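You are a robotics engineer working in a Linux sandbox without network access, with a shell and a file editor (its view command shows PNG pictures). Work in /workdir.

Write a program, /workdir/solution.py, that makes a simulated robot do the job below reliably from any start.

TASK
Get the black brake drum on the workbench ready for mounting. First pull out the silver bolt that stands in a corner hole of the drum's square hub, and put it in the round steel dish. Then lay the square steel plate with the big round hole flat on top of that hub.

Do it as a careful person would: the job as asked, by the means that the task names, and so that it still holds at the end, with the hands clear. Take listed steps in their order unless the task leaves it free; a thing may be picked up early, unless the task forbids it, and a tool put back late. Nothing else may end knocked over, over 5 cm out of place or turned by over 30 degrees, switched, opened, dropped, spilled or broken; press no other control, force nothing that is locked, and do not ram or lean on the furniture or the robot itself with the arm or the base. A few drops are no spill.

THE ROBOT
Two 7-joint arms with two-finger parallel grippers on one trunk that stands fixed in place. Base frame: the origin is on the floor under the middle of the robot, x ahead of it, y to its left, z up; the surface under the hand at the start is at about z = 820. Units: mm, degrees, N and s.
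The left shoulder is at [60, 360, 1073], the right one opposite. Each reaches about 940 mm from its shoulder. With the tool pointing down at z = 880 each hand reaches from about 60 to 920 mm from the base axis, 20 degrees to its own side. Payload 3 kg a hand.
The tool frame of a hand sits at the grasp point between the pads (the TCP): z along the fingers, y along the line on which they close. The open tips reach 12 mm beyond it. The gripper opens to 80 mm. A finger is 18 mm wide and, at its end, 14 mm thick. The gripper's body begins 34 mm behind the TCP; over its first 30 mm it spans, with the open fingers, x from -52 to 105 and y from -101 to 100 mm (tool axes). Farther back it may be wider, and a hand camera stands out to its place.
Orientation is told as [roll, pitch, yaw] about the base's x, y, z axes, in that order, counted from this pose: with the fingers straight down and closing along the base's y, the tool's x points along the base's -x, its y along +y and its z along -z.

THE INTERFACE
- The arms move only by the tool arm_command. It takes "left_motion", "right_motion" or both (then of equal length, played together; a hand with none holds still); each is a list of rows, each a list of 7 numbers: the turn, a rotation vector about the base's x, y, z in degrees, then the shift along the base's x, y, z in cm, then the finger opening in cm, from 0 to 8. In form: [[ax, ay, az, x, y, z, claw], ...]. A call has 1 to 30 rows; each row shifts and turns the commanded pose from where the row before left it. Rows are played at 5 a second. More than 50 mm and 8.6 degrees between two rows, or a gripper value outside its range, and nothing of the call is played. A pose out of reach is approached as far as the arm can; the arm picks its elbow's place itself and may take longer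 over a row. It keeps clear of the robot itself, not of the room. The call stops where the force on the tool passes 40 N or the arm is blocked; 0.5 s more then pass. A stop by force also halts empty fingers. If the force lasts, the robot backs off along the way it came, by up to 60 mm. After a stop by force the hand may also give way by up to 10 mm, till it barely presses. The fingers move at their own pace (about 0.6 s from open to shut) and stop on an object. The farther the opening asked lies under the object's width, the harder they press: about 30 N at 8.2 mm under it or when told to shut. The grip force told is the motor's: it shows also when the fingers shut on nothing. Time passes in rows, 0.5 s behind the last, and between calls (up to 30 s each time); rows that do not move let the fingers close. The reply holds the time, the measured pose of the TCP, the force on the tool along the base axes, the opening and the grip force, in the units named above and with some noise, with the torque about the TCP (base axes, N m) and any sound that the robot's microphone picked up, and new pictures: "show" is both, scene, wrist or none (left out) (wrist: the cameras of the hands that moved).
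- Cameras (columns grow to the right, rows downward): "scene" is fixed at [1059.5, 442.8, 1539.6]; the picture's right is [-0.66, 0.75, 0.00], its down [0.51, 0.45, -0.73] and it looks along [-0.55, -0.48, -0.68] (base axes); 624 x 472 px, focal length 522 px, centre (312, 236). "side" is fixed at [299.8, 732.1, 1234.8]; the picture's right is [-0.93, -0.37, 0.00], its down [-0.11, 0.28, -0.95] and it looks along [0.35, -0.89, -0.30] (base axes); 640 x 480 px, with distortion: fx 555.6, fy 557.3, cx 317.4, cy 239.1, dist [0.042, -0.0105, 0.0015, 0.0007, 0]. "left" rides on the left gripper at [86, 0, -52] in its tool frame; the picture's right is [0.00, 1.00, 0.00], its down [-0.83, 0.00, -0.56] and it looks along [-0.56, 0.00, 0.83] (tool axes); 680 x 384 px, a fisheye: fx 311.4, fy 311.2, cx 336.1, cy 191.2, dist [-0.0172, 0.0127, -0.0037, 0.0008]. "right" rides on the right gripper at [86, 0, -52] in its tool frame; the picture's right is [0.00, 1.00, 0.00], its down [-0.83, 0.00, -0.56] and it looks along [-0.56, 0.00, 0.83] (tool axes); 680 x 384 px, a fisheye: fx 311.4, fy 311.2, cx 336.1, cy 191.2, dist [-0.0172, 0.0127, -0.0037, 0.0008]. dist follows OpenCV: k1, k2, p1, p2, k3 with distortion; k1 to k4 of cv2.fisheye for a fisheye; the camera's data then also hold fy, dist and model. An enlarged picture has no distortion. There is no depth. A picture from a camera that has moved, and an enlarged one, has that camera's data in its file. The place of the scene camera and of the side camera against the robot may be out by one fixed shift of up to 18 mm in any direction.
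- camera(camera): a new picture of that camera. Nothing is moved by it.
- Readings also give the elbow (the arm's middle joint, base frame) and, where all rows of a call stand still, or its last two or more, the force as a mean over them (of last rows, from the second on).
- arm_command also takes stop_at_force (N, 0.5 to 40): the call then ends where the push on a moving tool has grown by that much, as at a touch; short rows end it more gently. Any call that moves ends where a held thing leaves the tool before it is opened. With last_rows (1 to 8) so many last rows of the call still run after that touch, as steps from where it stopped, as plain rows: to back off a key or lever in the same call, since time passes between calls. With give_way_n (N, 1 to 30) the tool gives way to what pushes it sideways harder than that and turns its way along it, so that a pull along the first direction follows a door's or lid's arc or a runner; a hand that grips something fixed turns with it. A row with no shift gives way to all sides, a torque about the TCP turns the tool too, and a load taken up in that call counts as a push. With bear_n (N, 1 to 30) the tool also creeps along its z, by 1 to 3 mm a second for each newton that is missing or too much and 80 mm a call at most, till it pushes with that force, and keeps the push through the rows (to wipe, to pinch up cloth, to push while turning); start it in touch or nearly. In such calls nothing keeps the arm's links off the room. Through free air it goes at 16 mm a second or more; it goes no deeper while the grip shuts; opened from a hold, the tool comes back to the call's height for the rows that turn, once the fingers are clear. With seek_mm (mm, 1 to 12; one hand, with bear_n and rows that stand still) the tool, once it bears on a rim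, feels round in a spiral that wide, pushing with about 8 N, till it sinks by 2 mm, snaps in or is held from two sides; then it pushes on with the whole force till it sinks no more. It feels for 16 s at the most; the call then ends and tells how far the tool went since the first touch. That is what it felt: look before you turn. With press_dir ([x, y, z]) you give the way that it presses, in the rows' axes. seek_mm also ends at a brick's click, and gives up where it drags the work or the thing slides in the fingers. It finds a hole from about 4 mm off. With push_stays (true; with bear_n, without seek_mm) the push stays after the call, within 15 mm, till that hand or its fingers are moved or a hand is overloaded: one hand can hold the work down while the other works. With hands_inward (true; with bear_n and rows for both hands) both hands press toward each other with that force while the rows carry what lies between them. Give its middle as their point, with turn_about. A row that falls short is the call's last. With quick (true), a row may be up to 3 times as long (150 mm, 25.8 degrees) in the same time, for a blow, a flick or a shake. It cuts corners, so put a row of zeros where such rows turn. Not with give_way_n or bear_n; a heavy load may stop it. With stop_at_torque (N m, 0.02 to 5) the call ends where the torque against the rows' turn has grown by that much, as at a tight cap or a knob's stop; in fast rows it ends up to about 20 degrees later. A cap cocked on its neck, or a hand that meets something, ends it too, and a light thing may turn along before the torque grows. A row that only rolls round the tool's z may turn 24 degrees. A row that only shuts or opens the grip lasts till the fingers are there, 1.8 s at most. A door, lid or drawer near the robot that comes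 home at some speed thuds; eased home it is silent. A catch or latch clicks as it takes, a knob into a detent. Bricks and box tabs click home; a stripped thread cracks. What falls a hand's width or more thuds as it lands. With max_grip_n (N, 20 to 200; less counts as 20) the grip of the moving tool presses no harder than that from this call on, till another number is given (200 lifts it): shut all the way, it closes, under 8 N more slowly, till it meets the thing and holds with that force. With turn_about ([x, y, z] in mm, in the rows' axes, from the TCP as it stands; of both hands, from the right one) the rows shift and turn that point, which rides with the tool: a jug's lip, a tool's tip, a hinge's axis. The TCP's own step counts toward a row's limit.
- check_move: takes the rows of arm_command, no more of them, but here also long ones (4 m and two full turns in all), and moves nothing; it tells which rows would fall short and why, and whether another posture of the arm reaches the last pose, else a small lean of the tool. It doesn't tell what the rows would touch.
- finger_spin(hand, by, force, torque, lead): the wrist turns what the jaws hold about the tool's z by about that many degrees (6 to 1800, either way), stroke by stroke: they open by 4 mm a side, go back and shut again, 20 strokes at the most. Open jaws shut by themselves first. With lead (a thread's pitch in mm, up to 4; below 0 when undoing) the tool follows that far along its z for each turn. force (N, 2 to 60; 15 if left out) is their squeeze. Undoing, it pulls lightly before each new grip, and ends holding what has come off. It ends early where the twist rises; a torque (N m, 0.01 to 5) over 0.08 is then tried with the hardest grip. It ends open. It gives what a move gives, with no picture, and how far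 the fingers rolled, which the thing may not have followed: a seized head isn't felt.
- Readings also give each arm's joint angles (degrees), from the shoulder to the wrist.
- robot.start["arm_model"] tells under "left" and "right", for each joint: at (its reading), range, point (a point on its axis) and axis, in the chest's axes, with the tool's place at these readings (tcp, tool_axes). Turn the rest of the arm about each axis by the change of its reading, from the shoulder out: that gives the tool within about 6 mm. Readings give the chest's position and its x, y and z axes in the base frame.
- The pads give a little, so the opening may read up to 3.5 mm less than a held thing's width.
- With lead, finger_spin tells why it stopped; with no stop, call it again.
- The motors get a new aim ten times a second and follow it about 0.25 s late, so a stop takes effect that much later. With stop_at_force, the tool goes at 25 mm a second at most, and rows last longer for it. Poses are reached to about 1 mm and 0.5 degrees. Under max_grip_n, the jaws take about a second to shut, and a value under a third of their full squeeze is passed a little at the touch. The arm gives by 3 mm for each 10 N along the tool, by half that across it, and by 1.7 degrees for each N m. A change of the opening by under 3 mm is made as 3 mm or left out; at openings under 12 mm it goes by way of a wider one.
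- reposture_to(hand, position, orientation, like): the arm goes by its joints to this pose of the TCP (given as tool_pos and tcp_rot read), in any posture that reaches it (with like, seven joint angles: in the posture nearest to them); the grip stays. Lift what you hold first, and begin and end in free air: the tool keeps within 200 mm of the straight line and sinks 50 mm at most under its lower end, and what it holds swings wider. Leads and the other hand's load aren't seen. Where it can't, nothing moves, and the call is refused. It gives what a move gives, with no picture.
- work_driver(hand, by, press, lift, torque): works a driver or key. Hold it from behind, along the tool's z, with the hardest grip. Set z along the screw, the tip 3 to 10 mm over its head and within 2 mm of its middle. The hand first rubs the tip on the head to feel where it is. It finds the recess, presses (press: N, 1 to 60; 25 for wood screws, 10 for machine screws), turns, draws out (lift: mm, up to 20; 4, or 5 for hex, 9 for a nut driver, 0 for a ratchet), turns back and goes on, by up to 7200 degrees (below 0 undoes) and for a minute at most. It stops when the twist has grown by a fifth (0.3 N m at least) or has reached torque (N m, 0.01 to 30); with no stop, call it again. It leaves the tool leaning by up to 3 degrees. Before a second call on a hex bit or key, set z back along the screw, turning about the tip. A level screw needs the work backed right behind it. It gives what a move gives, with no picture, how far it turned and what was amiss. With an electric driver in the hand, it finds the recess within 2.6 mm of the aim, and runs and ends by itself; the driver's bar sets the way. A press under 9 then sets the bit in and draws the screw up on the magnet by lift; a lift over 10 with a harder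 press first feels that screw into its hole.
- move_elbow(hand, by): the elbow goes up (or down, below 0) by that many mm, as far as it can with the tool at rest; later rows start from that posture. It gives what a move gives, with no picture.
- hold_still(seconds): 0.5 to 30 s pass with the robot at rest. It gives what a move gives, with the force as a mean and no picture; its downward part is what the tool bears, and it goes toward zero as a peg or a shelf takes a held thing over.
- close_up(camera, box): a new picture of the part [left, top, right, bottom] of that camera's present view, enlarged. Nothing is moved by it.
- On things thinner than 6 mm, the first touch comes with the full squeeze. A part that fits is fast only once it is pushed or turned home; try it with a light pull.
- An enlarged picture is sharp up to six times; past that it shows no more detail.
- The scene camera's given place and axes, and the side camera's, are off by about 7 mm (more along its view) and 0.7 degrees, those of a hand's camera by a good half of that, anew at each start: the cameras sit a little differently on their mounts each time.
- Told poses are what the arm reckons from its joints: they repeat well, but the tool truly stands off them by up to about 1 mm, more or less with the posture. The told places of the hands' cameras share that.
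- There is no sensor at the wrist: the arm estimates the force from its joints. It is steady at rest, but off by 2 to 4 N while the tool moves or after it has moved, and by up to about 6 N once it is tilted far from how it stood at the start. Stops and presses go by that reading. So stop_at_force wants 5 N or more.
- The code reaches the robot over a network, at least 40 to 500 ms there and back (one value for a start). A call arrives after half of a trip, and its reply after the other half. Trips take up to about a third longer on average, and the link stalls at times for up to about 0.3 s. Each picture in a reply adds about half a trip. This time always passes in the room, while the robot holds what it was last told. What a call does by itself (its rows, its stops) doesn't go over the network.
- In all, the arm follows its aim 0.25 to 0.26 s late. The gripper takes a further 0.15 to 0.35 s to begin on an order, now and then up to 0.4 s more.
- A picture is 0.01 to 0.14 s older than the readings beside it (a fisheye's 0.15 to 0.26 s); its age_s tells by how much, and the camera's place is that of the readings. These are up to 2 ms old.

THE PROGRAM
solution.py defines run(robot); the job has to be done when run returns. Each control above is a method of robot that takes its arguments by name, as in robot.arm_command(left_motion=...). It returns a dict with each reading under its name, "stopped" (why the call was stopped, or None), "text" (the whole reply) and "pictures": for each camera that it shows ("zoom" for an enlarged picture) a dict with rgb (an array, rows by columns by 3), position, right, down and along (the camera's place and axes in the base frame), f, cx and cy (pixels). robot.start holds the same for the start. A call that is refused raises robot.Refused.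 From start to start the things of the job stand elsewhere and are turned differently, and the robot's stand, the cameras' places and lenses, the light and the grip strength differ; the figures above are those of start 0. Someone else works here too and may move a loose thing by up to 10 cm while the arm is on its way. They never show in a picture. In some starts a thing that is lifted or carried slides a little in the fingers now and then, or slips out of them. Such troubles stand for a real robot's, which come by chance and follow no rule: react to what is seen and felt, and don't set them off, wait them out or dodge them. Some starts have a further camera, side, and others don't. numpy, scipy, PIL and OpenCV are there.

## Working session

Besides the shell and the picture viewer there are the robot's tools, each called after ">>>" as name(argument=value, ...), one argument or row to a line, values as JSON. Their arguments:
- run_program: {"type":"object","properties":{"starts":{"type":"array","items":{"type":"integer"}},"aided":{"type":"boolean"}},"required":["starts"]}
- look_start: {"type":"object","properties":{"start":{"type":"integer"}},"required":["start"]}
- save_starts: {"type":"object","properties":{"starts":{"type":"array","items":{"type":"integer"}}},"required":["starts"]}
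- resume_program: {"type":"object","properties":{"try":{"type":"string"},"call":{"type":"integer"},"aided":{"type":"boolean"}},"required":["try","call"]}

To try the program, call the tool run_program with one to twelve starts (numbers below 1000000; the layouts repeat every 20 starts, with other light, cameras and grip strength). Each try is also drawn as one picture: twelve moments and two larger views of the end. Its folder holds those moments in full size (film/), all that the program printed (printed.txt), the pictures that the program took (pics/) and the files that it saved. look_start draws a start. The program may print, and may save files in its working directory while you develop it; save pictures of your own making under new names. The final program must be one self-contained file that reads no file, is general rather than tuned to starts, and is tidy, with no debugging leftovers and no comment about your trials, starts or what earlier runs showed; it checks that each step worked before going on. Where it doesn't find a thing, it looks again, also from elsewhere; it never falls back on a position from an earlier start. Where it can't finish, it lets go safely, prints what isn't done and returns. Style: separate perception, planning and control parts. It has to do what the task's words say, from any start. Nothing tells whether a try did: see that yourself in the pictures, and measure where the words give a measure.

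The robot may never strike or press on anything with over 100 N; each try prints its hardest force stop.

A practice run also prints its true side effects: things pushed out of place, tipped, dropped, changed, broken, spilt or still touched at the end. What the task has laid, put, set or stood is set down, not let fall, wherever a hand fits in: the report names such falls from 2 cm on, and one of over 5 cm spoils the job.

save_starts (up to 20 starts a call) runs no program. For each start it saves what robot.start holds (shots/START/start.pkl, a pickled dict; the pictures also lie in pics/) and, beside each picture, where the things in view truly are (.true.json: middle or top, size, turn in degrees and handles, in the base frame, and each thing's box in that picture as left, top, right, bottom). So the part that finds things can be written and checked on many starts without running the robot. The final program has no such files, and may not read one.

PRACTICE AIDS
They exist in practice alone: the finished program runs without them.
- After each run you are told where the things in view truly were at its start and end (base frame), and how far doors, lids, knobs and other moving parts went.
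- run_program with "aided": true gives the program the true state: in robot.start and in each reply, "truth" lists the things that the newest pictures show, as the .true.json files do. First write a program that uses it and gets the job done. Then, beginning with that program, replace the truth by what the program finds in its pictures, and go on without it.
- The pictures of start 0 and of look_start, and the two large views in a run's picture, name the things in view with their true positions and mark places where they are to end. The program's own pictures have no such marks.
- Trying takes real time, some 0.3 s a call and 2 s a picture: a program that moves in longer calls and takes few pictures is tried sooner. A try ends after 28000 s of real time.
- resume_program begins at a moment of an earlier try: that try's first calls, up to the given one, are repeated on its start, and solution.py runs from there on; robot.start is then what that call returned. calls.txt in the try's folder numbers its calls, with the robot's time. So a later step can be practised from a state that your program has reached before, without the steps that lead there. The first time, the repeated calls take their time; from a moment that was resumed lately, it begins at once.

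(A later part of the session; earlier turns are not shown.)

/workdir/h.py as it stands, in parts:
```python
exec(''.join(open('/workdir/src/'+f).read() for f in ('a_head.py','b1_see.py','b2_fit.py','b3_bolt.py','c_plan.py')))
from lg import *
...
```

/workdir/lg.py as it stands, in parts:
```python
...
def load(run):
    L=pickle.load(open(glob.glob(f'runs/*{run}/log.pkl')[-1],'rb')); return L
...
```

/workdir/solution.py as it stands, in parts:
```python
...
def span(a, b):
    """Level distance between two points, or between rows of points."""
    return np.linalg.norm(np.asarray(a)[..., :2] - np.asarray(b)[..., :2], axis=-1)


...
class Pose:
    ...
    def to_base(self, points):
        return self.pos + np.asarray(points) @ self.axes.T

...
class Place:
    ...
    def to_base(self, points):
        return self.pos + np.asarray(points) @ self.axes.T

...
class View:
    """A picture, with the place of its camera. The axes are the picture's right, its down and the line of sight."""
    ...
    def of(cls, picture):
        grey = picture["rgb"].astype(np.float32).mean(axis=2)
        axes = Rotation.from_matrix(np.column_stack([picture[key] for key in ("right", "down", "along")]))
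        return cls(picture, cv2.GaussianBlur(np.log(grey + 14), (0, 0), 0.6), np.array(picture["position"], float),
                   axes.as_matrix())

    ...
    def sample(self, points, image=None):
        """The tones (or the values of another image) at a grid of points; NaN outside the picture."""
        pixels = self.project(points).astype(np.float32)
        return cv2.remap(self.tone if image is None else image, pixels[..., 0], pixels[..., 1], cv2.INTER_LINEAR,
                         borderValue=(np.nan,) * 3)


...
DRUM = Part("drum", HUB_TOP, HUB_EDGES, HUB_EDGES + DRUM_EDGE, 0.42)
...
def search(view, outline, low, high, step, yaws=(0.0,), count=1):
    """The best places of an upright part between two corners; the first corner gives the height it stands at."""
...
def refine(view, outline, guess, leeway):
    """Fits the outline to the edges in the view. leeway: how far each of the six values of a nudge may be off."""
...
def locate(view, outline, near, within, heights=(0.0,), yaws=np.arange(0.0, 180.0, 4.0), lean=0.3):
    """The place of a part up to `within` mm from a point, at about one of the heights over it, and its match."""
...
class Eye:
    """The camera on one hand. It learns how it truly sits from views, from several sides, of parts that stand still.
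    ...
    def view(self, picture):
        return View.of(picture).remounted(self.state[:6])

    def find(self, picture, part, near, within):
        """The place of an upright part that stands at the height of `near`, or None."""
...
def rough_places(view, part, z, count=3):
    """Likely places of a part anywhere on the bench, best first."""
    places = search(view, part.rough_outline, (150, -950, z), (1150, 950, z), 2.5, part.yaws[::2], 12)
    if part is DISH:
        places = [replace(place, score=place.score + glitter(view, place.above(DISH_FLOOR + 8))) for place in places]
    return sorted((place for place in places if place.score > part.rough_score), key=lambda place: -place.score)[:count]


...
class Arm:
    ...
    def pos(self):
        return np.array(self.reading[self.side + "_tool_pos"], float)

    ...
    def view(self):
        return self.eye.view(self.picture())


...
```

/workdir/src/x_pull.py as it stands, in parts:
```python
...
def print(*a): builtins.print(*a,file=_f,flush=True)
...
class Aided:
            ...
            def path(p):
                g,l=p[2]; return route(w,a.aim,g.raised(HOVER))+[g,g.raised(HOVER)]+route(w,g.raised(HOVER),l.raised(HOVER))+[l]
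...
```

View /tmp/m90.png

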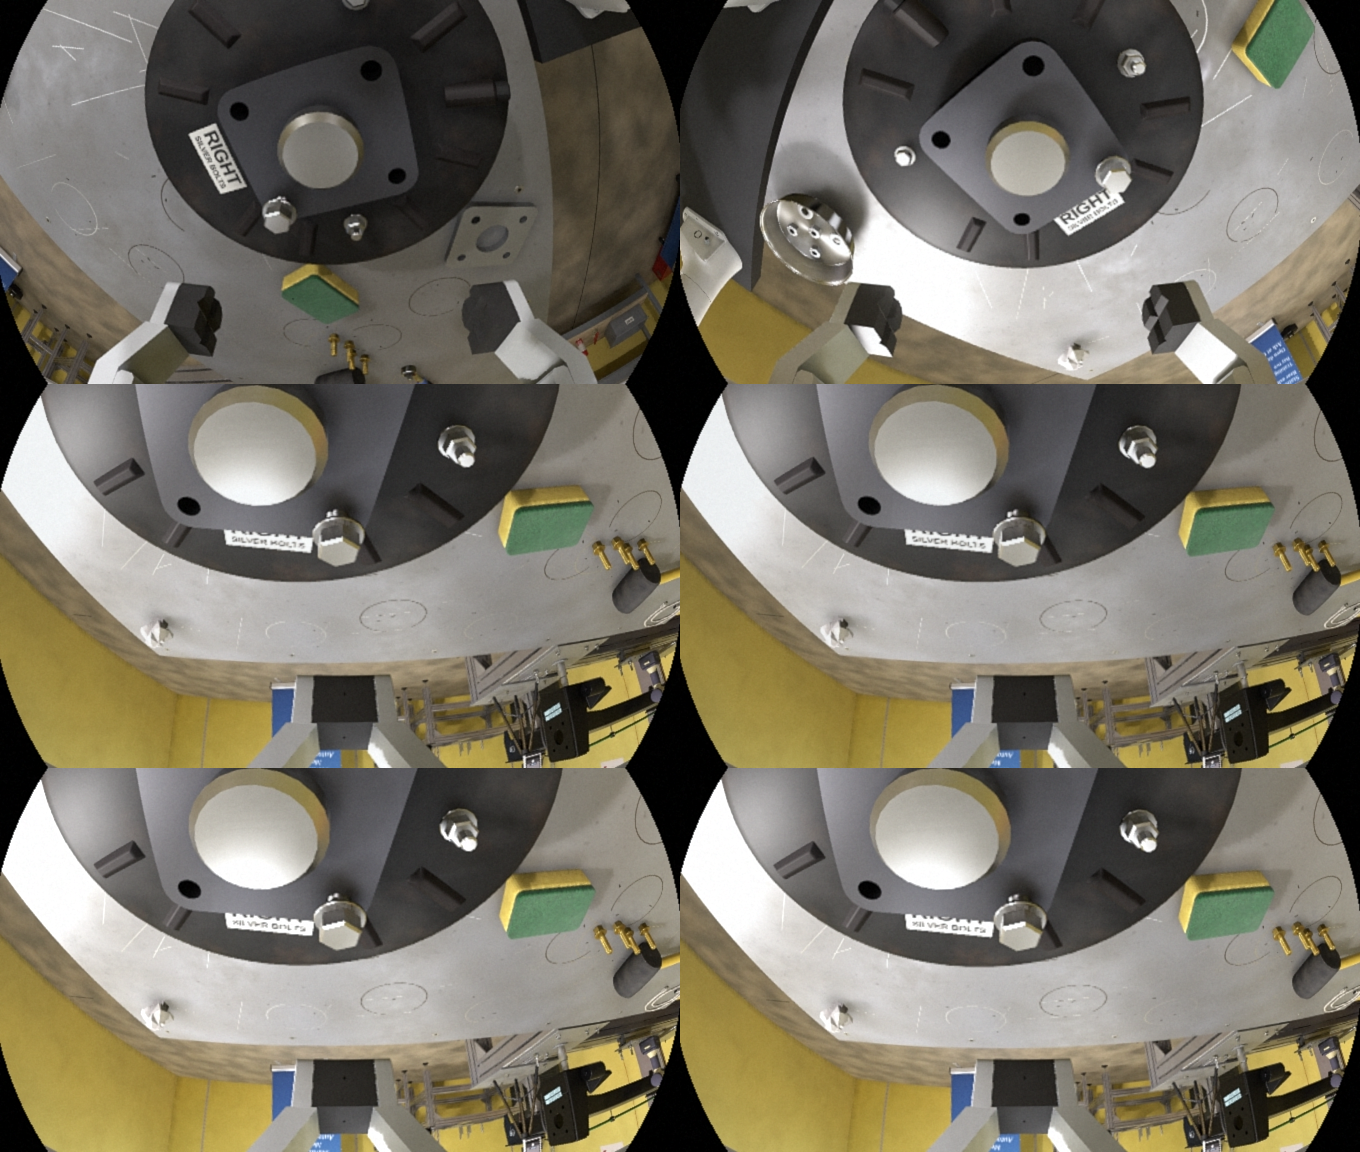

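```bash
cd /workdir && cat > /tmp/chk90.py <<'E'
import sys,json,numpy as np
sys.path.insert(0,'/workdir')
from solution import *
from PIL import Image
def pic(run,n):
    d=json.load(open(f'runs/{run}/pics/{n}.json')); d['rgb']=np.array(Image.open(f'runs/{run}/pics/{n}.png').convert('RGB')); return d
eye=Eye()
near=np.array([422,394,820.])
for n in ['011','015','034','045','049','068','079','083','102','113','117','135','146','149','167','178','181','199']:
    p=pic('030_start90',n+'_left')
    v=eye.view(p)
    pl,m=locate(v,DRUM.outline,near,130,(0.,) if eye.trained else (-12,-6,0,6,12),DRUM.yaws)
    shown=DRUM.outline.weights[np.isfinite(v.sample(pl.to_base(DRUM.outline.points)[None])[0])].sum()
    r=eye.find(p,DRUM,near,130)
    if r is not None: known=r
    hs=[search(v, DRUM.rough_outline, known.pos - c, known.pos + c, 2.0, (known.yaw,))[0].score for c in ((7,7,0),(110,110,0))]
    print(n,pl.pos.round(1),round(pl.yaw,1),'score',round(pl.score,3),'shown',round(shown,2),'found',r is not None,np.round(hs,2))
E
python3 /tmp/chk90.py; cat src/c_plan.py
```

```text
011 [417.5 388.1 826.9] 78.7 score 0.871 shown 1.0 found True [0.6  0.58]
015 [420.8 399.3 819.6] 78.9 score 0.813 shown 1.0 found True [0.73 0.72]
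034 [426.4 395.4 818.4] 75.0 score 0.343 shown 0.69 found False [0.43 0.46]
045 [422.6 394.9 820.3] 78.8 score 0.871 shown 1.0 found True [0.76 0.76]
049 [422.8 394.5 819.8] 78.8 score 0.799 shown 1.0 found True [0.71 0.71]
068 [426.9 394.7 817.9] 74.6 score 0.352 shown 0.69 found False [0.42 0.45]
079 [422.1 395.3 820.6] 78.7 score 0.858 shown 1.0 found True [0.76 0.76]
083 [422.6 394.6 819.9] 78.8 score 0.792 shown 1.0 found True [0.7  0.71]
102 [425.3 396.4 819. ] 74.4 score 0.331 shown 0.69 found False [0.43 0.43]
113 [422.5 395.  819.2] 78.8 score 0.865 shown 1.0 found True [0.75 0.77]
117 [422.7 394.5 819.8] 78.4 score 0.794 shown 1.0 found True [0.7  0.71]
135 [426.  395.3 818.2] 74.7 score 0.37 shown 0.69 found False [0.42 0.44]
146 [422.5 394.3 820. ] 78.7 score 0.858 shown 1.0 found True [0.76 0.77]
149 [422.4 394.9 819.7] 78.8 score 0.8 shown 1.0 found True [0.71 0.72]
167 [422.1 394.7 819.9] 78.6 score 0.643 shown 0.68 found True [0.44 0.45]
178 [421.1 394.7 820. ] 78.8 score 0.859 shown 1.0 found True [0.76 0.77]
181 [422.4 394.5 820. ] 78.7 score 0.81 shown 1.0 found True [0.71 0.72]
199 [421.5 395.2 819.8] 78.6 score 0.644 shown 0.68 found True [0.43 0.46]
# ======================================================================================
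# Planning
# ======================================================================================

HAND_POINTS = np.vstack([
    box_points((-34, 0, 34), np.linspace(-102, 102, 11), (-34, -72, -110)),     # body
    box_points((-52,), (-22, 0, 22), (-34, -62, -90)),                          # box on its front
    box_points((64, 85, 106), (-20, 0, 20), (-34, -72)),                        # camera
])
PLATE_HULL = np.vstack([square(np.add(PLATE_HALF, 2), height, 0, 1, 14).points for height in (-1, PLATE_THICK + 1)])
CAMERA_PLACE = (86.0, 0.0, -52.0)
WRIST_BACK, WRIST_OFFSET, LINK_RADIUS = 207.0, 88.0, 65.0
WRIST_REACH = (228.0, 706.0)        # nearest and farthest distance of the wrist from the shoulder
WINDING = {"left": (-198.0, 108.0), "right": (-108.0, 198.0)}   # yaw against the arm's own direction
HOVER, OVER_BOSS = 55.0, 22.0       # heights from which a thing is approached
THREAD_START, UNSCREW = 13.0, 60.0  # the lift at which the bolt's thread catches, and the turn allowed to free it
BOLT_OPENING, SPREAD = 34.0, 42.0


def finger_points(opening):
    xs, half = (-FINGER_HALF_WIDTH, 0, FINGER_HALF_WIDTH), opening / 2
    return np.vstack([box_points(xs, (-half - thick, -half, half, half + thick), (z,)) for z, thick in FINGER_PROFILE])


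def block_gap(points, block):
    """Distance of points from an upright block with rounded corners; negative inside.

    block: x and y of its middle, half length and half width of its core, the radius round that, and its height.
    """
    beyond = abs(points[:, :2] - block[:2]) - block[2:4]
    out = np.linalg.norm(np.maximum(beyond, 0), axis=1) + np.minimum(beyond.max(axis=1), 0) - block[4]
    up = points[:, 2] - block[5]
    return np.where((out > 0) & (up > 0), np.hypot(out, up), np.maximum(out, up))


BOSS = (0, 0, 0, 0, BOSS_RADIUS, BOSS_TOP)
HUB = (0, 0, HUB_HALF[0] - 14, HUB_HALF[1] - 14, 14, HUB_TOP)
DRUM_BODY = (0, 0, 0, 0, DRUM_RADIUS, DRUM_FACE)
FITTINGS = ((78, 0, 0, 0, 9, DRUM_FITTINGS), (-70, 42, 0, 0, 8, DRUM_FACE + 8), (0, 102, 0, 16, 8, DRUM_FITTINGS))
DRUM_IN_DETAIL = (BOSS, HUB, DRUM_BODY, *FITTINGS)
DRUM_IN_BULK = (BOSS, HUB, DRUM_BODY, (0, 0, 0, 0, DRUM_RADIUS - 8, DRUM_FITTINGS))
DISH_IN_BULK = (0, 0, 0, 0, DISH_RADIUS + 2, DISH_RIM)


@dataclass
class World:
    """What is known of the things on the bench."""
    drum: Place = None
    dish: Place = None
    plate: Place = None
    bench: Chart = None

    def gap(self, points, floor=0.0, drum_shape=DRUM_IN_BULK, hollow_dish=False):
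        """The least distance of the points from the drum, the dish, and a level that high over the bench."""
        gaps = [points[:, 2] - BENCH_Z - floor]
        if self.drum is not None:
            on_drum = self.drum.to_own(points)
            gaps += [block_gap(on_drum, block) for block in drum_shape]
        if self.dish is not None:
            gaps.append(self.dish_gap(points) if hollow_dish else block_gap(points - self.dish.pos, DISH_IN_BULK))
        return float(np.min(gaps))

    def floors(self, points):
        """The lowest and the highest surface on which a small thing may rest at each point; they differ at the hub."""
        low = BENCH_Z + np.select([span(points, self.drum.pos) < DRUM_RADIUS,
                                   span(points, self.dish.pos) < DISH_FLOOR_RADIUS], [DRUM_FACE, DISH_FLOOR])
        return low, np.where(span(points, self.drum.pos) < max(HUB_HALF) + 8, BENCH_Z + HUB_TOP, low)

    def relief(self, centre):
        """A grid round a point, at the height that the middle of a loose bolt would have at each place."""
        grid = level_grid(centre - 400, centre + 400, 1.5)
        grid[..., 2] = self.floors(grid)[1] + FLANGE_RADIUS
        return grid

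    def dish_gap(self, points):
        """The dish is hollow: a floor, and a wall that slopes out to the rim."""
        radius, height = span(points, self.dish.pos), points[:, 2] - BENCH_Z
        wall = np.interp(height, (DISH_FLOOR, DISH_RIM), (DISH_FLOOR_RADIUS, DISH_RADIUS - 2))
        beside = np.maximum(wall - radius, radius - DISH_RADIUS - 2)
        over = height - DISH_RIM
        from_wall = np.where((beside > 0) & (over > 0), np.hypot(beside, over), np.maximum(beside, over))
        return np.where(radius < wall, np.minimum(from_wall, height - DISH_FLOOR), from_wall)

    def clutter_risk(self, points):
        """How deep the points reach into the space that small things on the bench may take up."""
        if self.bench is None:
            return 0.0
        doubt = np.clip(1 - self.bench.room(points) / 20, 0, 1)
        return float(np.max(doubt * np.maximum(BENCH_Z + CLUTTER_TOP - points[:, 2], 0)))


class Reach:
    """A rough model of what one arm can do. It ranks poses; the robot's own check has the last word."""

    def __init__(self, side, start):
        self.side = side
        in_chest = np.array(start["arm_model"][side]["point"][0])
        self.shoulder = np.array(start["chest position"]) + in_chest @ np.array(start["chest axes"])

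    def direction(self, point):
        return bearing(np.asarray(point)[:2] - self.shoulder[:2])

    def yaws(self, point, step):
        low, high = WINDING[self.side]
        return self.direction(point) + np.arange(np.ceil(low / step), np.floor(high / step) + 1) * step

    def wrist(self, pose):
        along = pose.axes[:, 2]
        top = pose.pos - WRIST_BACK * along
        out = top - self.shoulder
        out = out - (out @ along) * along
        return top - WRIST_OFFSET * out / np.linalg.norm(out)

    def strain(self, *poses):
        """Zero for easy poses, growing near the arm's limits, and infinite past them."""
        worst = 0.0
        for pose in poses:
            distance = np.linalg.norm(self.wrist(pose) - self.shoulder)
            winding = pose.yaw - self.direction(pose.pos)
            spare = min(distance - WRIST_REACH[0], WRIST_REACH[1] - distance)
            spare_turn = min(winding - WINDING[self.side][0], WINDING[self.side][1] - winding)
            if spare < 0 or spare_turn < -1:
                return np.inf
            sideways = abs(pose.tilt * np.sin(np.radians(winding)))
            worst = max(worst, max(0, 1 - spare / 20) + max(0, 1 - spare_turn / 20) * 0.6 + sideways / 30)
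        return worst

    def crowding(self, pose, world, least=6.0, drum_shape=DRUM_IN_BULK):
        """Zero where hand and forearm are well clear of everything, and infinite nearer than `least`."""
        hand = pose.to_base(HAND_POINTS)
        wrist = self.wrist(pose)
        forearm = wrist + np.linspace(0, 0.5, 6)[:, None] * (self.shoulder + 150 * UP - wrist)
        gap = min(world.gap(hand, 0, drum_shape), world.gap(forearm) - LINK_RADIUS)
        return np.inf if gap < least else 2 * max(0, 1 - gap / 22) + max(0, 4 - gap) + world.clutter_risk(hand) / 5

    def drawn_in(self, pose):
        """The pose brought near enough to the shoulder for the tool to turn freely."""
        return pose.shifted(-heading(self.direction(pose.pos)) * max(0.0, span(pose.pos, self.shoulder) - 620))

    def lookouts(self):
        """High poses from which the hand camera, one after another, sees all that the arm can reach."""
        for swing, tilt in itertools.product((0, -40, 40), (-10, 20)):
            yield Pose(self.shoulder + 520 * heading(swing) + 70 * UP, swing, tilt)

    def rest(self):
        """Where the hand waits, out of the way of the other arm and of the cameras."""
        out = 25.0 if self.side == "left" else -25.0
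        return Pose(self.shoulder + 310 * heading(out) + 150 * UP, out)


def ranked(options):
    """The plans of (cost, plan) pairs, cheapest first, without the impossible ones."""
    return [plan for cost, plan in sorted(options, key=lambda option: option[0]) if np.isfinite(cost)]


def look_poses(reach, world, target, winding=0.0, height=110.0, angle=30.0):
    """Poses, with about the given winding, whose camera sees the target at about that angle from the tool's z."""
    options = []
    for off, tilt, back in itertools.product(range(-60, 61, 15), (0, -12, -24, 15), (-45, -20, 0, 40, 80, 130)):
        yaw = reach.direction(target) + winding + off
        pose = Pose(target + height * UP - back * heading(yaw), yaw, tilt)
        while world.gap(pose.to_base(np.vstack([HAND_POINTS, finger_points(80)])), CLUTTER_TOP) < 35:
            pose = pose.raised(15)
        sight = target - pose.to_base(CAMERA_PLACE)
        slant = np.degrees(np.arctan2(sight @ heading(yaw), -sight[2]))
        cost = abs(off) / 30 + abs(tilt) / 30 + abs(slant + tilt - angle) / 10 + abs(slant) / 40
        hidden = world.gap(target - np.linspace(0.1, 0.7, 13)[:, None] * sight, 0, DRUM_IN_DETAIL, True) < 0
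        options.append((cost + reach.strain(pose) + 4 * hidden, pose))
    return ranked(options)


def bolt_grasps(reach, world, head):
    """(cost, pose) of grasps of the bolt's head, whose top is at `head`, with room left to unscrew it.

    A lowered camera lets the bolt be laid down flatter later.
    """
    for yaw, tilt in itertools.product(reach.yaws(head, 10), (-25, -20, -10, 0, 10, 20, 30)):
        pose = Pose(head + heading(yaw) * (TIP_LENGTH - 4) * np.sin(np.radians(tilt)), yaw, tilt)
        pose = pose.at_height(head[2] - BOLT_HEAD + 1.5 - 0.03 * abs(tilt) + pose.tip_drop)
        undone = pose.raised(THREAD_START).swung(head, UNSCREW)
        boss_gap = block_gap(world.drum.to_own(pose.to_base(finger_points(BOLT_OPENING))), BOSS).min()
        cost = reach.strain(pose, pose.raised(HOVER), undone, undone.raised(HOVER))
        if boss_gap > 4 and np.isfinite(cost):
            cost += reach.crowding(pose, world) + reach.crowding(undone, world)
            yield cost + abs(tilt + 20) / 25 + max(0, 1 - boss_gap / 12), pose


@dataclass(frozen=True)
class Grasp(Pose):
    """A pose of the tool, and the opening with which the fingers come down to it."""
    opening: float = 0.0


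def bolt_between_pads(bolt, pose):
    """How pads at that pose would meet a loose bolt: a cost, the height of the touch, and its span along their line."""
    local = bolt.seen_from(pose)
    way = local.axes[:, 2]
    along, radius = BOLT_RINGS.T
    x, y, _ = (local.pos + along[:, None] * way).T
    ahead, aside = (radius * np.sqrt(max(1 - part ** 2, 0)) for part in way[:2])
    on_pads, near = abs(x) < FINGER_HALF_WIDTH - 1, abs(x) - ahead < FINGER_HALF_WIDTH + 2
    if not on_pads.any():
        return np.inf, 0.0, (0.0, 0.0)
    ring = np.argmax(on_pads * (radius - abs(x) / 20))
    cost = min(3 * abs(way[1]), 13 - 12 * abs(way[1])) + abs(x[ring]) / 8 + abs(along[ring]) / 25
    cost += 0.5 * (radius[near].max() > radius[ring])
    return cost, bolt.above(along[ring])[2], ((y - aside)[near].min(), (y + aside)[near].max())


def straddles(pose, low, high):
    """(cost, grasp) of the ways, best first, to have the fingers round a span of their line.

    Close to a wall, one finger of the wide open hand can rake a thing in.
    """
    wide = 77 - (high - low)
    for depth, (left, right) in itertools.product((8, 5, 3), ((9, 9), (3, 9), (9, 3), (3, 3), (3, wide), (wide, 3))):
        middle = pose.to_base((0, (low - left + high + right) / 2, 0)) - depth * UP
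        cost = (8 - depth) / 5 + (abs(9 - left) + abs(9 - right)) / 12
        yield cost, Grasp(middle, pose.yaw, pose.tilt, high - low + left + right)


def loose_grasps(reach, world, bolt, contents):
    """(cost, grasp) of the ways to take a bolt that lies, leans or stands somewhere, best across its shank.

    contents: the chart of the dish, whose other things the fingers should keep off.
    """
    def sweep(grasp, width):
        return grasp.to_base(box_points((-7, 0, 7), np.linspace(-0.5, 0.5, 11) * width, (TIP_LENGTH,)))

    def has_room(grasp):
        fingers = grasp.to_base(finger_points(grasp.opening))
        swept = np.vstack([sweep(grasp, grasp.opening) + 3 * UP] + [fingers + lift * UP for lift in (3, 13, 23, 33)])
        return (world.gap(grasp.to_base(HAND_POINTS), 0, DRUM_IN_DETAIL) > 1
                and world.gap(swept, 0, DRUM_IN_DETAIL, True) > 1.5)

    others = contents.without(bolt.to_base(BOLT_RINGS[:, :1] * UP), 13)
    yaws = reach.yaws(bolt.pos, 10) + wrap(bearing(bolt.axes[:, 2]) - reach.direction(bolt.pos), 10)
    for yaw, tilt, ahead in itertools.product(yaws, (0, -7, -14, -21, 12, 25, 38), range(-28, 29, 4)):
        pose = Pose(bolt.pos + heading(yaw) * (ahead + 5 * np.sin(np.radians(tilt))), yaw, tilt).raised(5)
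        cost, z, (low, high) = bolt_between_pads(bolt, pose)
        pose = pose.at_height(z + pose.tip_drop)
        cost += abs(tilt) / 20 + reach.strain(pose, pose.raised(HOVER))
        if np.isfinite(cost) and world.gap(pose.to_base(HAND_POINTS), 0, DRUM_IN_DETAIL) > -20:
            options = straddles(pose, low, high)
            if span(bolt.pos, world.dish.pos) < DISH_RADIUS:
                options = sorted(((more + 15 * others.share_taken(sweep(grasp, grasp.opening + 26)), grasp)
                                  for more, grasp in options), key=lambda option: option[0])
            for more, grasp in itertools.islice((option for option in options if has_room(option[1])), 1):
                yield cost + more + reach.crowding(grasp, world, 1.0, DRUM_IN_DETAIL), grasp


def touch_pose(pose, point):
    """The pose, turned like `pose`, that has the lowest edge of the shut finger tips at a point."""
    return pose.shifted(point - pose.to_base((-FINGER_HALF_WIDTH * np.sign(pose.tilt), 0, TIP_LENGTH)))


def bolt_layings(reach, world, bolt, opening, chart):
    """Poses that lay the held bolt into the dish, as flat as can be and on a free part of its floor.

    bolt: its place in the tool frame. opening: that of the fingers as they let go. chart: what lies in the dish.
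    """
    floor = world.dish.above(DISH_FLOOR)
    spots = floor + box_points(np.arange(-44, 45, 4), np.arange(-44, 45, 4), (0,))
    spots = spots[span(spots, floor) < 45]
    along, radii = np.array([-22, -12, 0, 10, 18]), np.array([4, 5, 6, FLANGE_RADIUS, 9])
    options = []
    for yaw, tilt in itertools.product(reach.yaws(floor, 15), (30, 20, 10, 0, -10, -20)):
        hold = Pose(np.zeros(3), yaw, tilt)
        held = bolt.carried_by(hold)
        way = heading(bearing(held.axes[:, 2]))
        free = (chart.room(spots[:, None] + along[:, None] * way) - radii).min(axis=1)
        lowest = min(held.pos[2] - bolt_drop(held.lean), -hold.tip_drop)
        tip = np.append(held.above(-BOLT_LENGTH / 2)[:2], lowest)
        for index in np.argsort(-free)[:12]:
            pose = hold.shifted(spots[index] - way * BOLT_LENGTH / 2 - tip)
            if world.dish_gap(pose.raised(3).to_base(finger_points(opening))).min() > 2:
                cost = reach.strain(pose, pose.raised(HOVER)) + reach.crowding(pose, world)
                options.append((cost + abs(80 - held.lean) / 25 + max(0, 9 - free[index]) / 2, pose))
    return ranked(options)


def bench_layings(reach, world):
    """Poses low over the bench, well clear of the drum and the dish, from which a small thing can be set down."""
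    spots = [reach.shoulder * (1, 1, 0) + BENCH_Z * UP + distance * heading(swing)
             for distance, swing in itertools.product((450, 550), range(-40, 41, 20))]
    centre = (world.drum or world.dish).pos
    poses = [Pose(spot + CLUTTER_TOP * UP, reach.direction(spot)) for spot in spots]
    return ranked((span(pose.pos, centre) / 100 + reach.crowding(pose, world, 40), pose) for pose in poses)


def spread_depth(tilt):
    """How deep the finger tips go into the plate's hole: little, so that the boss can enter it from below."""
    return min(6.0 + abs(tilt) / 7, PLATE_THICK - 1)


def plate_grasp(plate, yaw, tilt):
    """The pose that has the finger tips in the middle of the plate's hole."""
    pose = Pose(plate.above(PLATE_THICK), yaw, tilt)
    lean = np.radians(tilt)
    pose = pose.shifted(heading(yaw) * (TIP_LENGTH - 2) * np.sin(lean))
    return pose.raised(pose.tip_drop - spread_depth(tilt))


def pose_for_plate(held, pose, goal):
    """The pose, with the yaw and tilt of `pose`, that brings the middle of the held plate to `goal`."""
    return pose.shifted(goal - held.carried_by(pose).pos)


def plate_grasps(reach, world, plate, tilts):
    """(cost, pose) of every way in which one arm can take the plate."""
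    for yaw, tilt in itertools.product(reach.yaws(plate.pos, 10), tilts):
        pose = plate_grasp(plate, yaw, tilt)
        cost = reach.strain(pose, pose.raised(HOVER))
        if np.isfinite(cost):
            cost += reach.crowding(pose, world) + abs(tilt) / 12
        if np.isfinite(cost):
            yield cost, pose


def hub_layings(reach, world, held, grasp):
    """(cost, pose) of the ways to hold the plate over the boss with its corner holes over those of the hub."""
    twist = wrap(world.drum.yaw - held.carried_by(grasp).yaw, 180)
    for extra in (-360, -180, 0, 180, 360):
        pose = pose_for_plate(held, replace(grasp, yaw=grasp.yaw + twist + extra), world.drum.above(BOSS_TOP))
        yield reach.strain(pose, pose.raised(OVER_BOSS)) + abs(twist + extra) / 150, pose


@dataclass(frozen=True)
class Transfer:
    """One move of the plate: "mount" puts it on the hub; "lift", "slide" and "drag" bring it to a handier spot."""
    kind: str
    reach: Reach
    grasp: Pose
    laying: Pose


def mounts(reach, world):
    """(cost, transfer) of the ways in which one arm can bring the plate straight onto the hub."""
    if block_gap(world.drum.to_own(world.plate.to_base(PLATE_HULL)), DRUM_BODY).min() < 3:
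        return
    for cost, grasp in plate_grasps(reach, world, world.plate, (0, -8, 8, -15, 15)):
        for more, laying in hub_layings(reach, world, world.plate.seen_from(grasp), grasp):
            yield cost + more, Transfer("mount", reach, grasp, laying)


def relay_spots(reaches, world):
    """(cost, point) of bare spots of the bench, by how well an arm can bring the plate from there onto the hub."""
    spots = world.bench.grid[::4, ::4].reshape(-1, 3)
    rooms = world.bench.room(spots)
    bare = (rooms > PLATE_RADIUS + 8) & (span(spots, world.drum.pos) > DRUM_RADIUS + 115)
    over_hub = world.drum.above(BOSS_TOP + 40)
    onto = [min(reach.strain(Pose(over_hub, reach.direction(over_hub), tilt)) + abs(tilt) / 10 for tilt in (0, -8, -15))
            for reach in reaches]
    for spot, room in zip(spots[bare], rooms[bare]):
        handy = min(cost + 2 * reach.strain(Pose(spot + 30 * UP, reach.direction(spot)))
                    for cost, reach in zip(onto, reaches))
        nearer = min(span(spot, reach.shoulder) for reach in reaches) < 760
        if span(spot, world.plate.pos) > 50 and nearer:
            yield min(handy, 6.0) + max(0, 110 - room) / 15 + span(spot, world.plate.pos) / 300, spot


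def relays(reach, world, spots):
    """(cost, transfer) of the ways in which one arm can bring the plate to one of the spots; sliding is preferred."""
    plate = world.plate
    grasps = sorted(plate_grasps(reach, world, plate, (0, -10, 10, -18, 18, 24, 30, 35)), key=lambda option: option[0])
    firm = [option for option in grasps if abs(option[1].tilt) < 20]
    least_room = min(PLATE_RADIUS + 5, world.bench.room(plate.pos[None])[0] - 4)
    found = 0
    for spot_cost, spot in spots:
        can_slide = world.bench.room(np.linspace(plate.pos, spot, 20)).min() > least_room
        for (cost, grasp), twist in itertools.product((grasps if can_slide else firm)[:6], (0, -30, 30, -60, 60)):
            laying = pose_for_plate(plate.seen_from(grasp), replace(grasp, yaw=grasp.yaw + twist), spot)
            low = [grasp.towards(laying, share) for share in ((0.33, 0.67, 1) if can_slide else (1,))]
            cost += spot_cost + reach.strain(*low, laying.raised(HOVER)) + abs(twist) / 60 + (0 if can_slide else 2)
            if np.isfinite(cost):
                cost += max(reach.crowding(pose, world) for pose in low)
                found += np.isfinite(cost)
                yield cost, Transfer("slide" if can_slide else "lift", reach, grasp, laying)
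        if found > 300:
            return


def drags(reach, world):
    """(cost, transfer) of the ways to draw the plate along with the finger tips pressed on its rim: out from under
    the drum, or nearer to an arm that cannot reach its hole."""
    plate = world.plate
    if span(plate.pos, world.drum.pos) < DRUM_RADIUS + 70:
        way, length = bearing(plate.pos - world.drum.pos), DRUM_RADIUS + 95 - span(plate.pos, world.drum.pos)
    else:
        way, length = bearing(reach.shoulder - plate.pos), span(plate.pos, reach.shoulder) - 830
    spots = [(sx * x, sy * y, PLATE_THICK) for x, y in ((38, 0), (0, 40), (44, 18), (16, 48), (42, 46))
             for sx, sy in itertools.product((1, -1), repeat=2)]
    for spot in plate.to_base(np.unique(spots, axis=0)):
        off = wrap(bearing(spot - plate.pos) - way)
        if abs(off) > 75 or length < 20:
            continue
        shift = length * heading(way + off / 2)
        room = world.bench.room((plate.pos + shift)[None])[0] if world.bench else 0
        for yaw, tilt in itertools.product(reach.yaws(plate.pos, 10), (0, -12, -20, 20, 28, 35, 42)):
            grasp = touch_pose(Pose(spot, yaw, tilt), spot)
            laying = grasp.shifted(shift)
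            cost = abs(off) / 30 + abs(tilt) / 15 + max(0, PLATE_RADIUS - room) / 15
            cost += reach.strain(grasp, laying, grasp.raised(HOVER))
            if np.isfinite(cost):
                cost += reach.crowding(grasp, world, 4.0) + reach.crowding(laying, world)
                yield cost, Transfer("drag", reach, grasp, laying)


def transfers(reaches, world):
    """The ways to move the plate next, best first."""
    options = [option for reach in reaches for option in mounts(reach, world)]
    if min((cost for cost, _ in options), default=np.inf) > 4:
        options += [(cost + 10, transfer) for reach in reaches for cost, transfer in drags(reach, world)]
        if world.bench:
            spots = sorted(relay_spots(reaches, world), key=lambda option: option[0])
            options += [(cost + 3, transfer) for reach in reaches for cost, transfer in relays(reach, world, spots)]
    return ranked(options)


def handiest(reaches, world):
    """The arms' models in the order of how well they can move the plate."""
    return [transfer.reach for transfer in transfers(reaches, world)] + sorted(
        reaches, key=lambda reach: span(reach.shoulder, world.plate.pos))[:1]


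def path_poses(waypoints):
    """Poses at short steps along the waypoints."""
    for a, b in zip(waypoints, waypoints[1:]):
        steps = int(max(np.linalg.norm(b.pos - a.pos) / 25, abs(b.yaw - a.yaw) / 12)) + 2
        yield from (a.towards(b, share) for share in np.linspace(0, 1, steps))


def route(reach, world, start, goal, load=(), gap=20.0):
    """Waypoints from start to goal: straight if that is clear, else over the top, no higher than needed.

    Far out, the arm draws in before it turns the tool. load: points of a held thing in the tool frame.
    """
    points = np.vstack([HAND_POINTS, finger_points(40), *load])

    def lifted(waypoints):
        for z in min(start.pos[2], goal.pos[2]) + np.arange(0, 400, 10):
            high = [pose.at_height(max(z, pose.pos[2])) for pose in waypoints]
            if all(world.gap(pose.to_base(points), CLUTTER_TOP) >= gap for pose in path_poses(high)):
                break
        return [*high, goal]

    inner = reach.drawn_in(start), reach.drawn_in(goal)
    for vias in ((), inner[1:], inner[:1], inner):
        waypoints = lifted([start, *vias, goal])
        if np.isfinite(reach.strain(*list(path_poses(waypoints))[1:-1])):
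            return waypoints
    return lifted([start, *inner, goal])
```

```bash
cd /workdir && nproc && ls runs | tr '\n' ' ' && cat src/d_ctl.py && grep -n "\.find(\|locate(" src/*.py
```

```text
2
002_start0 003_start0 004_start0 005_start0 006_start0 006_start8 007_start1 007_start11 007_start15 007_start18 007_start3 007_start6 007_start7 007_start8 008_start6 009_start1 009_start10 009_start11 009_start18 009_start2 009_start6 012_start0 012_start1 012_start3 012_start8 013_start12 013_start13 013_start14 013_start15 013_start16 013_start17 013_start18 013_start19 013_start4 013_start5 013_start8 013_start9 014_start10 014_start11 014_start12 014_start13 014_start14 014_start18 014_start2 014_start20 014_start5 014_start6 014_start7 014_start8 015_start22 015_start26 015_start27 015_start31 015_start32 015_start36 016_start13 016_start15 016_start17 016_start18 016_start20 016_start32 017_start13 017_start15 017_start17 017_start18 017_start20 017_start32 018_start0 018_start11 018_start2 018_start3 018_start4 018_start6 018_start8 018_start9 019_start10 019_start12 019_start14 019_start16 019_start2 019_start20 019_start6 019_start7 020_start13 020_start17 020_start32 021_start0 021_start10 021_start14 021_start2 021_start6 021_start7 022_start0 022_start2 022_start3 022_start4 022_start5 022_start7 023_start20 024_start20 025_start20 026_start60 026_start61 026_start62 026_start63 026_start64 026_start65 026_start66 026_start67 026_start68 026_start69 027_start64 028_start70 028_start71 028_start72 028_start73 028_start74 028_start75 028_start76 028_start77 028_start78 028_start79 028_start84 028_start85 029_start79 030_start80 030_start81 030_start82 030_start83 030_start86 030_start87 030_start88 030_start89 030_start90 030_start99 # ======================================================================================
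# Control
# ======================================================================================

FAST, CARRY, SLOW, CREEP = 45.0, 26.0, 12.0, 2.0    # longest row, in mm
ROW_TURN, ROW_LIMIT = 8.0, 28
TOUCH_FORCE, SEAT_FORCE, PULL_FORCE, DRAG_FORCE, SLIDE_FORCE = 6.0, 8.0, 10.0, 15.0, 20.0
OVERRUN = 12.0                      # how far past an expected touch the tool feels, since the arm gives
EMPTY, RELEASE = 0.5, 11.0          # shut fingers narrower than this hold nothing; how far they open to let go
DISH_FRAMING = {"height": 135, "angle": 18}


def row_between(a, b, opening):
    spin = Rotation.from_matrix(b.axes @ a.axes.T).as_rotvec(degrees=True)
    return [float(value) for value in (*spin, *(b.pos - a.pos) / 10, opening / 10)]


def rows_through(poses, opening):
    return [row_between(a, b, opening) for a, b in zip(poses, poses[1:])]


class Arm:
    """Moves one arm. Rows count from the commanded pose, so that pose is tracked here as `aim`."""

    def __init__(self, robot, side):
        self.robot, self.side = robot, side
        self.reach, self.eye = Reach(side, robot.start), Eye()
        self.reading = robot.start
        self.aim = self.measured(0.0)
        self.opening = float(np.clip(round(self.width), 0, 80))
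        self.holds = None           # the place of a held thing in the tool frame
        self.last_held_at = self.pos

    @property
    def pace(self):
        return CARRY if self.holds else FAST

    @property
    def axes(self):
        return turn("xyz", self.reading[self.side + "_tcp_rot"]) @ TOOL_DOWN

    @property
    def pos(self):
        return np.array(self.reading[self.side + "_tool_pos"], float)

    def to_base(self, points):
        return self.pos + np.asarray(points) @ self.axes.T

    @property
    def width(self):
        return float(self.reading[self.side + "_width"])

    @property
    def force(self):
        return np.array(self.reading[self.side + "_wrist_force"], float)

    def measured(self, about_yaw):
        """The pose that the readings tell, with the winding nearest to that yaw."""
        _, tilt, yaw = self.reading[self.side + "_tcp_rot"]
        return Pose(self.pos, about_yaw + wrap(yaw - about_yaw), tilt)

    def can_pass(self, waypoints):
        """Asks the robot whether the tool can go through the waypoints from where it is."""
        poses = [self.aim]
        for goal in waypoints:
            start = poses[-1]
            count = int(abs(goal.yaw - start.yaw) / 60) + 1
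            poses += [start.towards(goal, (k + 1) / count) for k in range(count)]
        try:
            reply = self.robot.check_move(**{self.side + "_motion": rows_through(poses, self.opening)})
        except self.robot.Refused:
            return False
        return "would fall short" not in reply["text"]

    def play(self, poses, **options):
        """Plays one call through the poses, and tells why it was stopped, if it was."""
        rows = rows_through([self.aim, *poses], self.opening)
        was_gripping = self.opening == 0 and self.width > EMPTY
        self.reading = self.robot.arm_command(**{self.side + "_motion": rows}, **options)
        stopped = self.reading["stopped"]
        if was_gripping:
            self.last_held_at = self.pos
        if stopped and "left the tool" in stopped:
            self.holds = None
        if stopped:
            yaw = self.reading[self.side + "_tcp_rot"][2]
            near = min([self.aim, *poses],
                       key=lambda pose: np.linalg.norm(pose.pos - self.pos) + abs(wrap(pose.yaw - yaw)))
            self.aim = self.measured(near.yaw)
        else:
            self.aim = poses[-1]
        return stopped

    def move(self, waypoints, pace=FAST):
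        """Goes through the waypoints, easing in and out of each leg."""
        for goal in waypoints:
            start = self.aim
            angle = np.hypot(goal.yaw - start.yaw, goal.tilt - start.tilt)
            length = 1.5 * max(np.linalg.norm(goal.pos - start.pos) / pace, angle / min(ROW_TURN, pace / 4))
            calls = int(np.ceil(length / ROW_LIMIT)) if length > 0.05 else 0
            for call in range(calls):
                time = np.linspace(0, 1, int(np.ceil(length / calls)) + 1)[1:]
                stopped = self.play([start.towards(goal, (call + s) / calls) for s in time * time * (3 - 2 * time)])
                if stopped:
                    raise Trouble(f"the {self.side} arm was stopped ({stopped})")
            miss = np.linalg.norm(self.pos - goal.pos)
            if miss > 8:
                self.aim = self.measured(goal.yaw)
                raise Trouble(f"the {self.side} arm fell short by {miss:.0f} mm")

    def settle(self, goal, tolerance=1.0):
        """Goes to a pose nearby, and trims away what the arm misses it by."""
        self.move([goal], SLOW)
        for _ in range(2):
            miss = goal.pos - self.pos
            if np.linalg.norm(miss) < tolerance:
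                break
            self.play([self.aim.shifted(0.7 * miss)])

    def feel(self, goal, force=TOUCH_FORCE, pace=CREEP):
        """Goes gently toward a pose, and tells whether it met something on the way. A stop counts once it repeats."""
        last_stop = None
        while True:
            start = self.aim
            count = int(np.ceil(max(np.linalg.norm(goal.pos - start.pos) / pace, abs(goal.yaw - start.yaw) / 5, 1)))
            steps = [start.towards(goal, (k + 1) / count) for k in range(count)]
            if self.play(steps[:ROW_LIMIT], stop_at_force=force):
                if last_stop is not None and np.linalg.norm(self.pos - last_stop) < 1.5:
                    return True
                last_stop = self.pos
            elif count <= ROW_LIMIT:
                return False

    def grip(self, opening):
        self.opening = opening
        self.play([self.aim])

    def rise(self, height=HOVER):
        self.move([self.aim.raised(height)], SLOW)

    def picture(self):
        return self.robot.camera(camera=self.side)["pictures"][self.side]

    def view(self):
        return self.eye.view(self.picture())


src/b2_fit.py:57:def locate(view, outline, near, within, heights=(0.0,), yaws=np.arange(0.0, 180.0, 4.0), lean=0.3):
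src/b2_fit.py:84:        place, match = locate(self.view(picture), part.outline, near, within, heights, part.yaws)
src/b2_fit.py:185:    place, _ = locate(view, PLATE.outline, expected.pos, 9, yaws=expected.yaw + np.arange(-14, 15, 2.0), lean=4.0)
src/e_job.py:84:        place = arm.eye.find(picture, part, known.pos, 130)
src/e_job.py:512:            plate, _ = locate(view, PLATE.outline, seat, 30, (0, 6, 12), lean=5.0)
```

```bash
cd /workdir && cat > /tmp/hov.py <<'E'
import sys,json,glob,os,numpy as np
sys.path.insert(0,'/workdir')
from solution import *
from PIL import Image
def pic(f):
    d=json.load(open(f)); d['rgb']=np.array(Image.open(f[:-5]+'.png').convert('RGB')); return d
for run in sys.argv[1:]:
    fs=sorted(glob.glob(f'{run}/pics/*.json'))
    sc=[f for f in fs if 'scene' in f and not os.path.basename(f).startswith('000')]
    if not sc: continue
    ps=rough_places(View.of(pic(sc[0])),DRUM,820.)
    if not ps: print(run,'no drum'); continue
    known=ps[0]; eye=Eye()
    ws=[f for f in fs if ('left' in f or 'right' in f) and not os.path.basename(f).startswith('000')][:8]
    for k,f in enumerate(ws[:7]):
        p=pic(f)
        if k<2:
            r=eye.find(p,DRUM,known.pos,130)
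            if r is not None: known=r
        elif k==6:
            v=eye.view(p)
            pl,m=locate(v,DRUM.outline,known.pos,130,(0.,),DRUM.yaws)
            shown=DRUM.outline.weights[np.isfinite(v.sample(known.to_base(DRUM.outline.points)[None])[0])].sum()
            p2,_=refine(v,DRUM.outline,known,np.array([10,10,5,.3,.3,10]))
            hs=[search(v, DRUM.rough_outline, known.pos - c, known.pos + c, 2.0, (known.yaw,))[0].score for c in ((7,7,0),(110,110,0))]
            print(os.path.basename(run),os.path.basename(f),'camz',round(p['position'][2]),'along',round(p['along'][2],2),'shown',round(shown,2),'| old',round(pl.score,2),round(span(pl.pos,known.pos),1),'| known',round(p2.score,2),round(span(p2.pos,known.pos),1),np.round(hs,2),flush=True)
E
(python3 /tmp/hov.py runs/026_* runs/028_start7[0-5] > /tmp/h1.txt 2>&1 &) ; python3 /tmp/hov.py runs/028_start7[6-9] runs/028_start8* runs/030_* > /tmp/h2.txt 2>&1; sleep 5; cat /tmp/h1.txt /tmp/h2.txt
```

```text
026_start60 035_right.json camz 1039 along -0.58 shown 1.0 | old 0.79 1.0 | known 0.79 0.9 [0.77 0.79]
026_start61 035_right.json camz 1040 along -0.59 shown 1.0 | old 0.86 0.8 | known 0.86 0.8 [0.81 0.81]
026_start62 034_right.json camz 1039 along -0.58 shown 1.0 | old 0.84 1.2 | known 0.83 1.2 [0.74 0.73]
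026_start63 035_right.json camz 1040 along -0.59 shown 0.78 | old 0.74 1.0 | known 0.75 1.0 [0.43 0.43]
026_start64 035_right.json camz 1039 along -0.59 shown 1.0 | old 0.83 0.3 | known 0.82 0.3 [0.72 0.72]
026_start65 034_right.json camz 1040 along -0.58 shown 1.0 | old 0.89 0.4 | known 0.87 0.4 [0.79 0.8 ]
026_start66 035_left.json camz 1039 along -0.58 shown 0.79 | old 0.82 0.7 | known 0.82 0.7 [0.47 0.46]
026_start67 036_right.json camz 1039 along -0.58 shown 1.0 | old 0.85 0.8 | known 0.84 0.8 [0.78 0.77]
026_start68 034_right.json camz 1040 along -0.59 shown 0.9 | old 0.82 1.1 | known 0.82 1.1 [0.64 0.63]
026_start69 034_right.json camz 1040 along -0.59 shown 1.0 | old 0.88 0.8 | known 0.88 0.7 [0.77 0.76]
028_start70 034_left.json camz 1111 along -0.83 shown 0.0 | old 0.3 159.2 | known 0.0 0.0 [0.12 0.17]
028_start71 033_left.json camz 1055 along -0.72 shown 0.8 | old 0.72 0.2 | known 0.72 0.2 [0.49 0.51]
028_start72 035_right.json camz 1039 along -0.59 shown 1.0 | old 0.85 0.2 | known 0.84 0.2 [0.82 0.82]
028_start73 035_right.json camz 1040 along -0.58 shown 1.0 | old 0.8 0.5 | known 0.8 0.6 [0.71 0.7 ]
028_start74 035_right.json camz 1039 along -0.59 shown 1.0 | old 0.85 0.5 | known 0.85 0.5 [0.72 0.72]
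028_start75 035_right.json camz 1040 along -0.59 shown 1.0 | old 0.85 0.7 | known 0.84 0.7 [0.76 0.75]
028_start76 035_right.json camz 1040 along -0.59 shown 1.0 | old 0.86 0.5 | known 0.86 0.5 [0.81 0.8 ]
028_start77 033_left.json camz 1040 along -0.59 shown 1.0 | old 0.82 0.5 | known 0.83 0.5 [0.76 0.75]
028_start78 034_right.json camz 1039 along -0.58 shown 1.0 | old 0.83 0.2 | known 0.84 0.2 [0.81 0.79]
028_start79 034_right.json camz 1040 along -0.59 shown 1.0 | old 0.83 0.5 | known 0.83 0.5 [0.74 0.74]
028_start84 035_right.json camz 1039 along -0.58 shown 1.0 | old 0.81 0.5 | known 0.78 0.6 [0.72 0.71]
028_start85 034_right.json camz 1040 along -0.59 shown 1.0 | old 0.88 0.2 | known 0.89 0.2 [0.8  0.79]
030_start80 035_left.json camz 1039 along -0.58 shown 1.0 | old 0.81 0.5 | known 0.81 0.5 [0.73 0.73]
030_start81 034_right.json camz 1040 along -0.58 shown 1.0 | old 0.87 1.5 | known 0.87 1.6 [0.79 0.8 ]
030_start82 034_right.json camz 1040 along -0.58 shown 1.0 | old 0.8 0.8 | known 0.79 0.8 [0.67 0.67]
030_start83 035_right.json camz 1040 along -0.59 shown 0.79 | old 0.83 0.3 | known 0.81 0.3 [0.47 0.48]
030_start86 033_left.json camz 1038 along -0.58 shown 0.74 | old 0.76 0.7 | known 0.76 0.7 [0.42 0.4 ]
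030_start87 034_right.json camz 1039 along -0.58 shown 1.0 | old 0.83 0.4 | known 0.83 0.4 [0.77 0.78]
030_start88 034_right.json camz 1040 along -0.59 shown 0.86 | old 0.81 1.9 | known 0.83 1.9 [0.57 0.56]
030_start89 034_right.json camz 1040 along -0.58 shown 1.0 | old 0.88 0.5 | known 0.87 0.5 [0.8  0.78]
030_start90 034_left.json camz 1040 along -0.59 shown 0.68 | old 0.59 0.3 | known 0.64 0.3 [0.43 0.46]
030_start99 034_right.json camz 1040 along -0.59 shown 1.0 | old 0.83 0.2 | known 0.85 0.1 [0.73 0.74]
```

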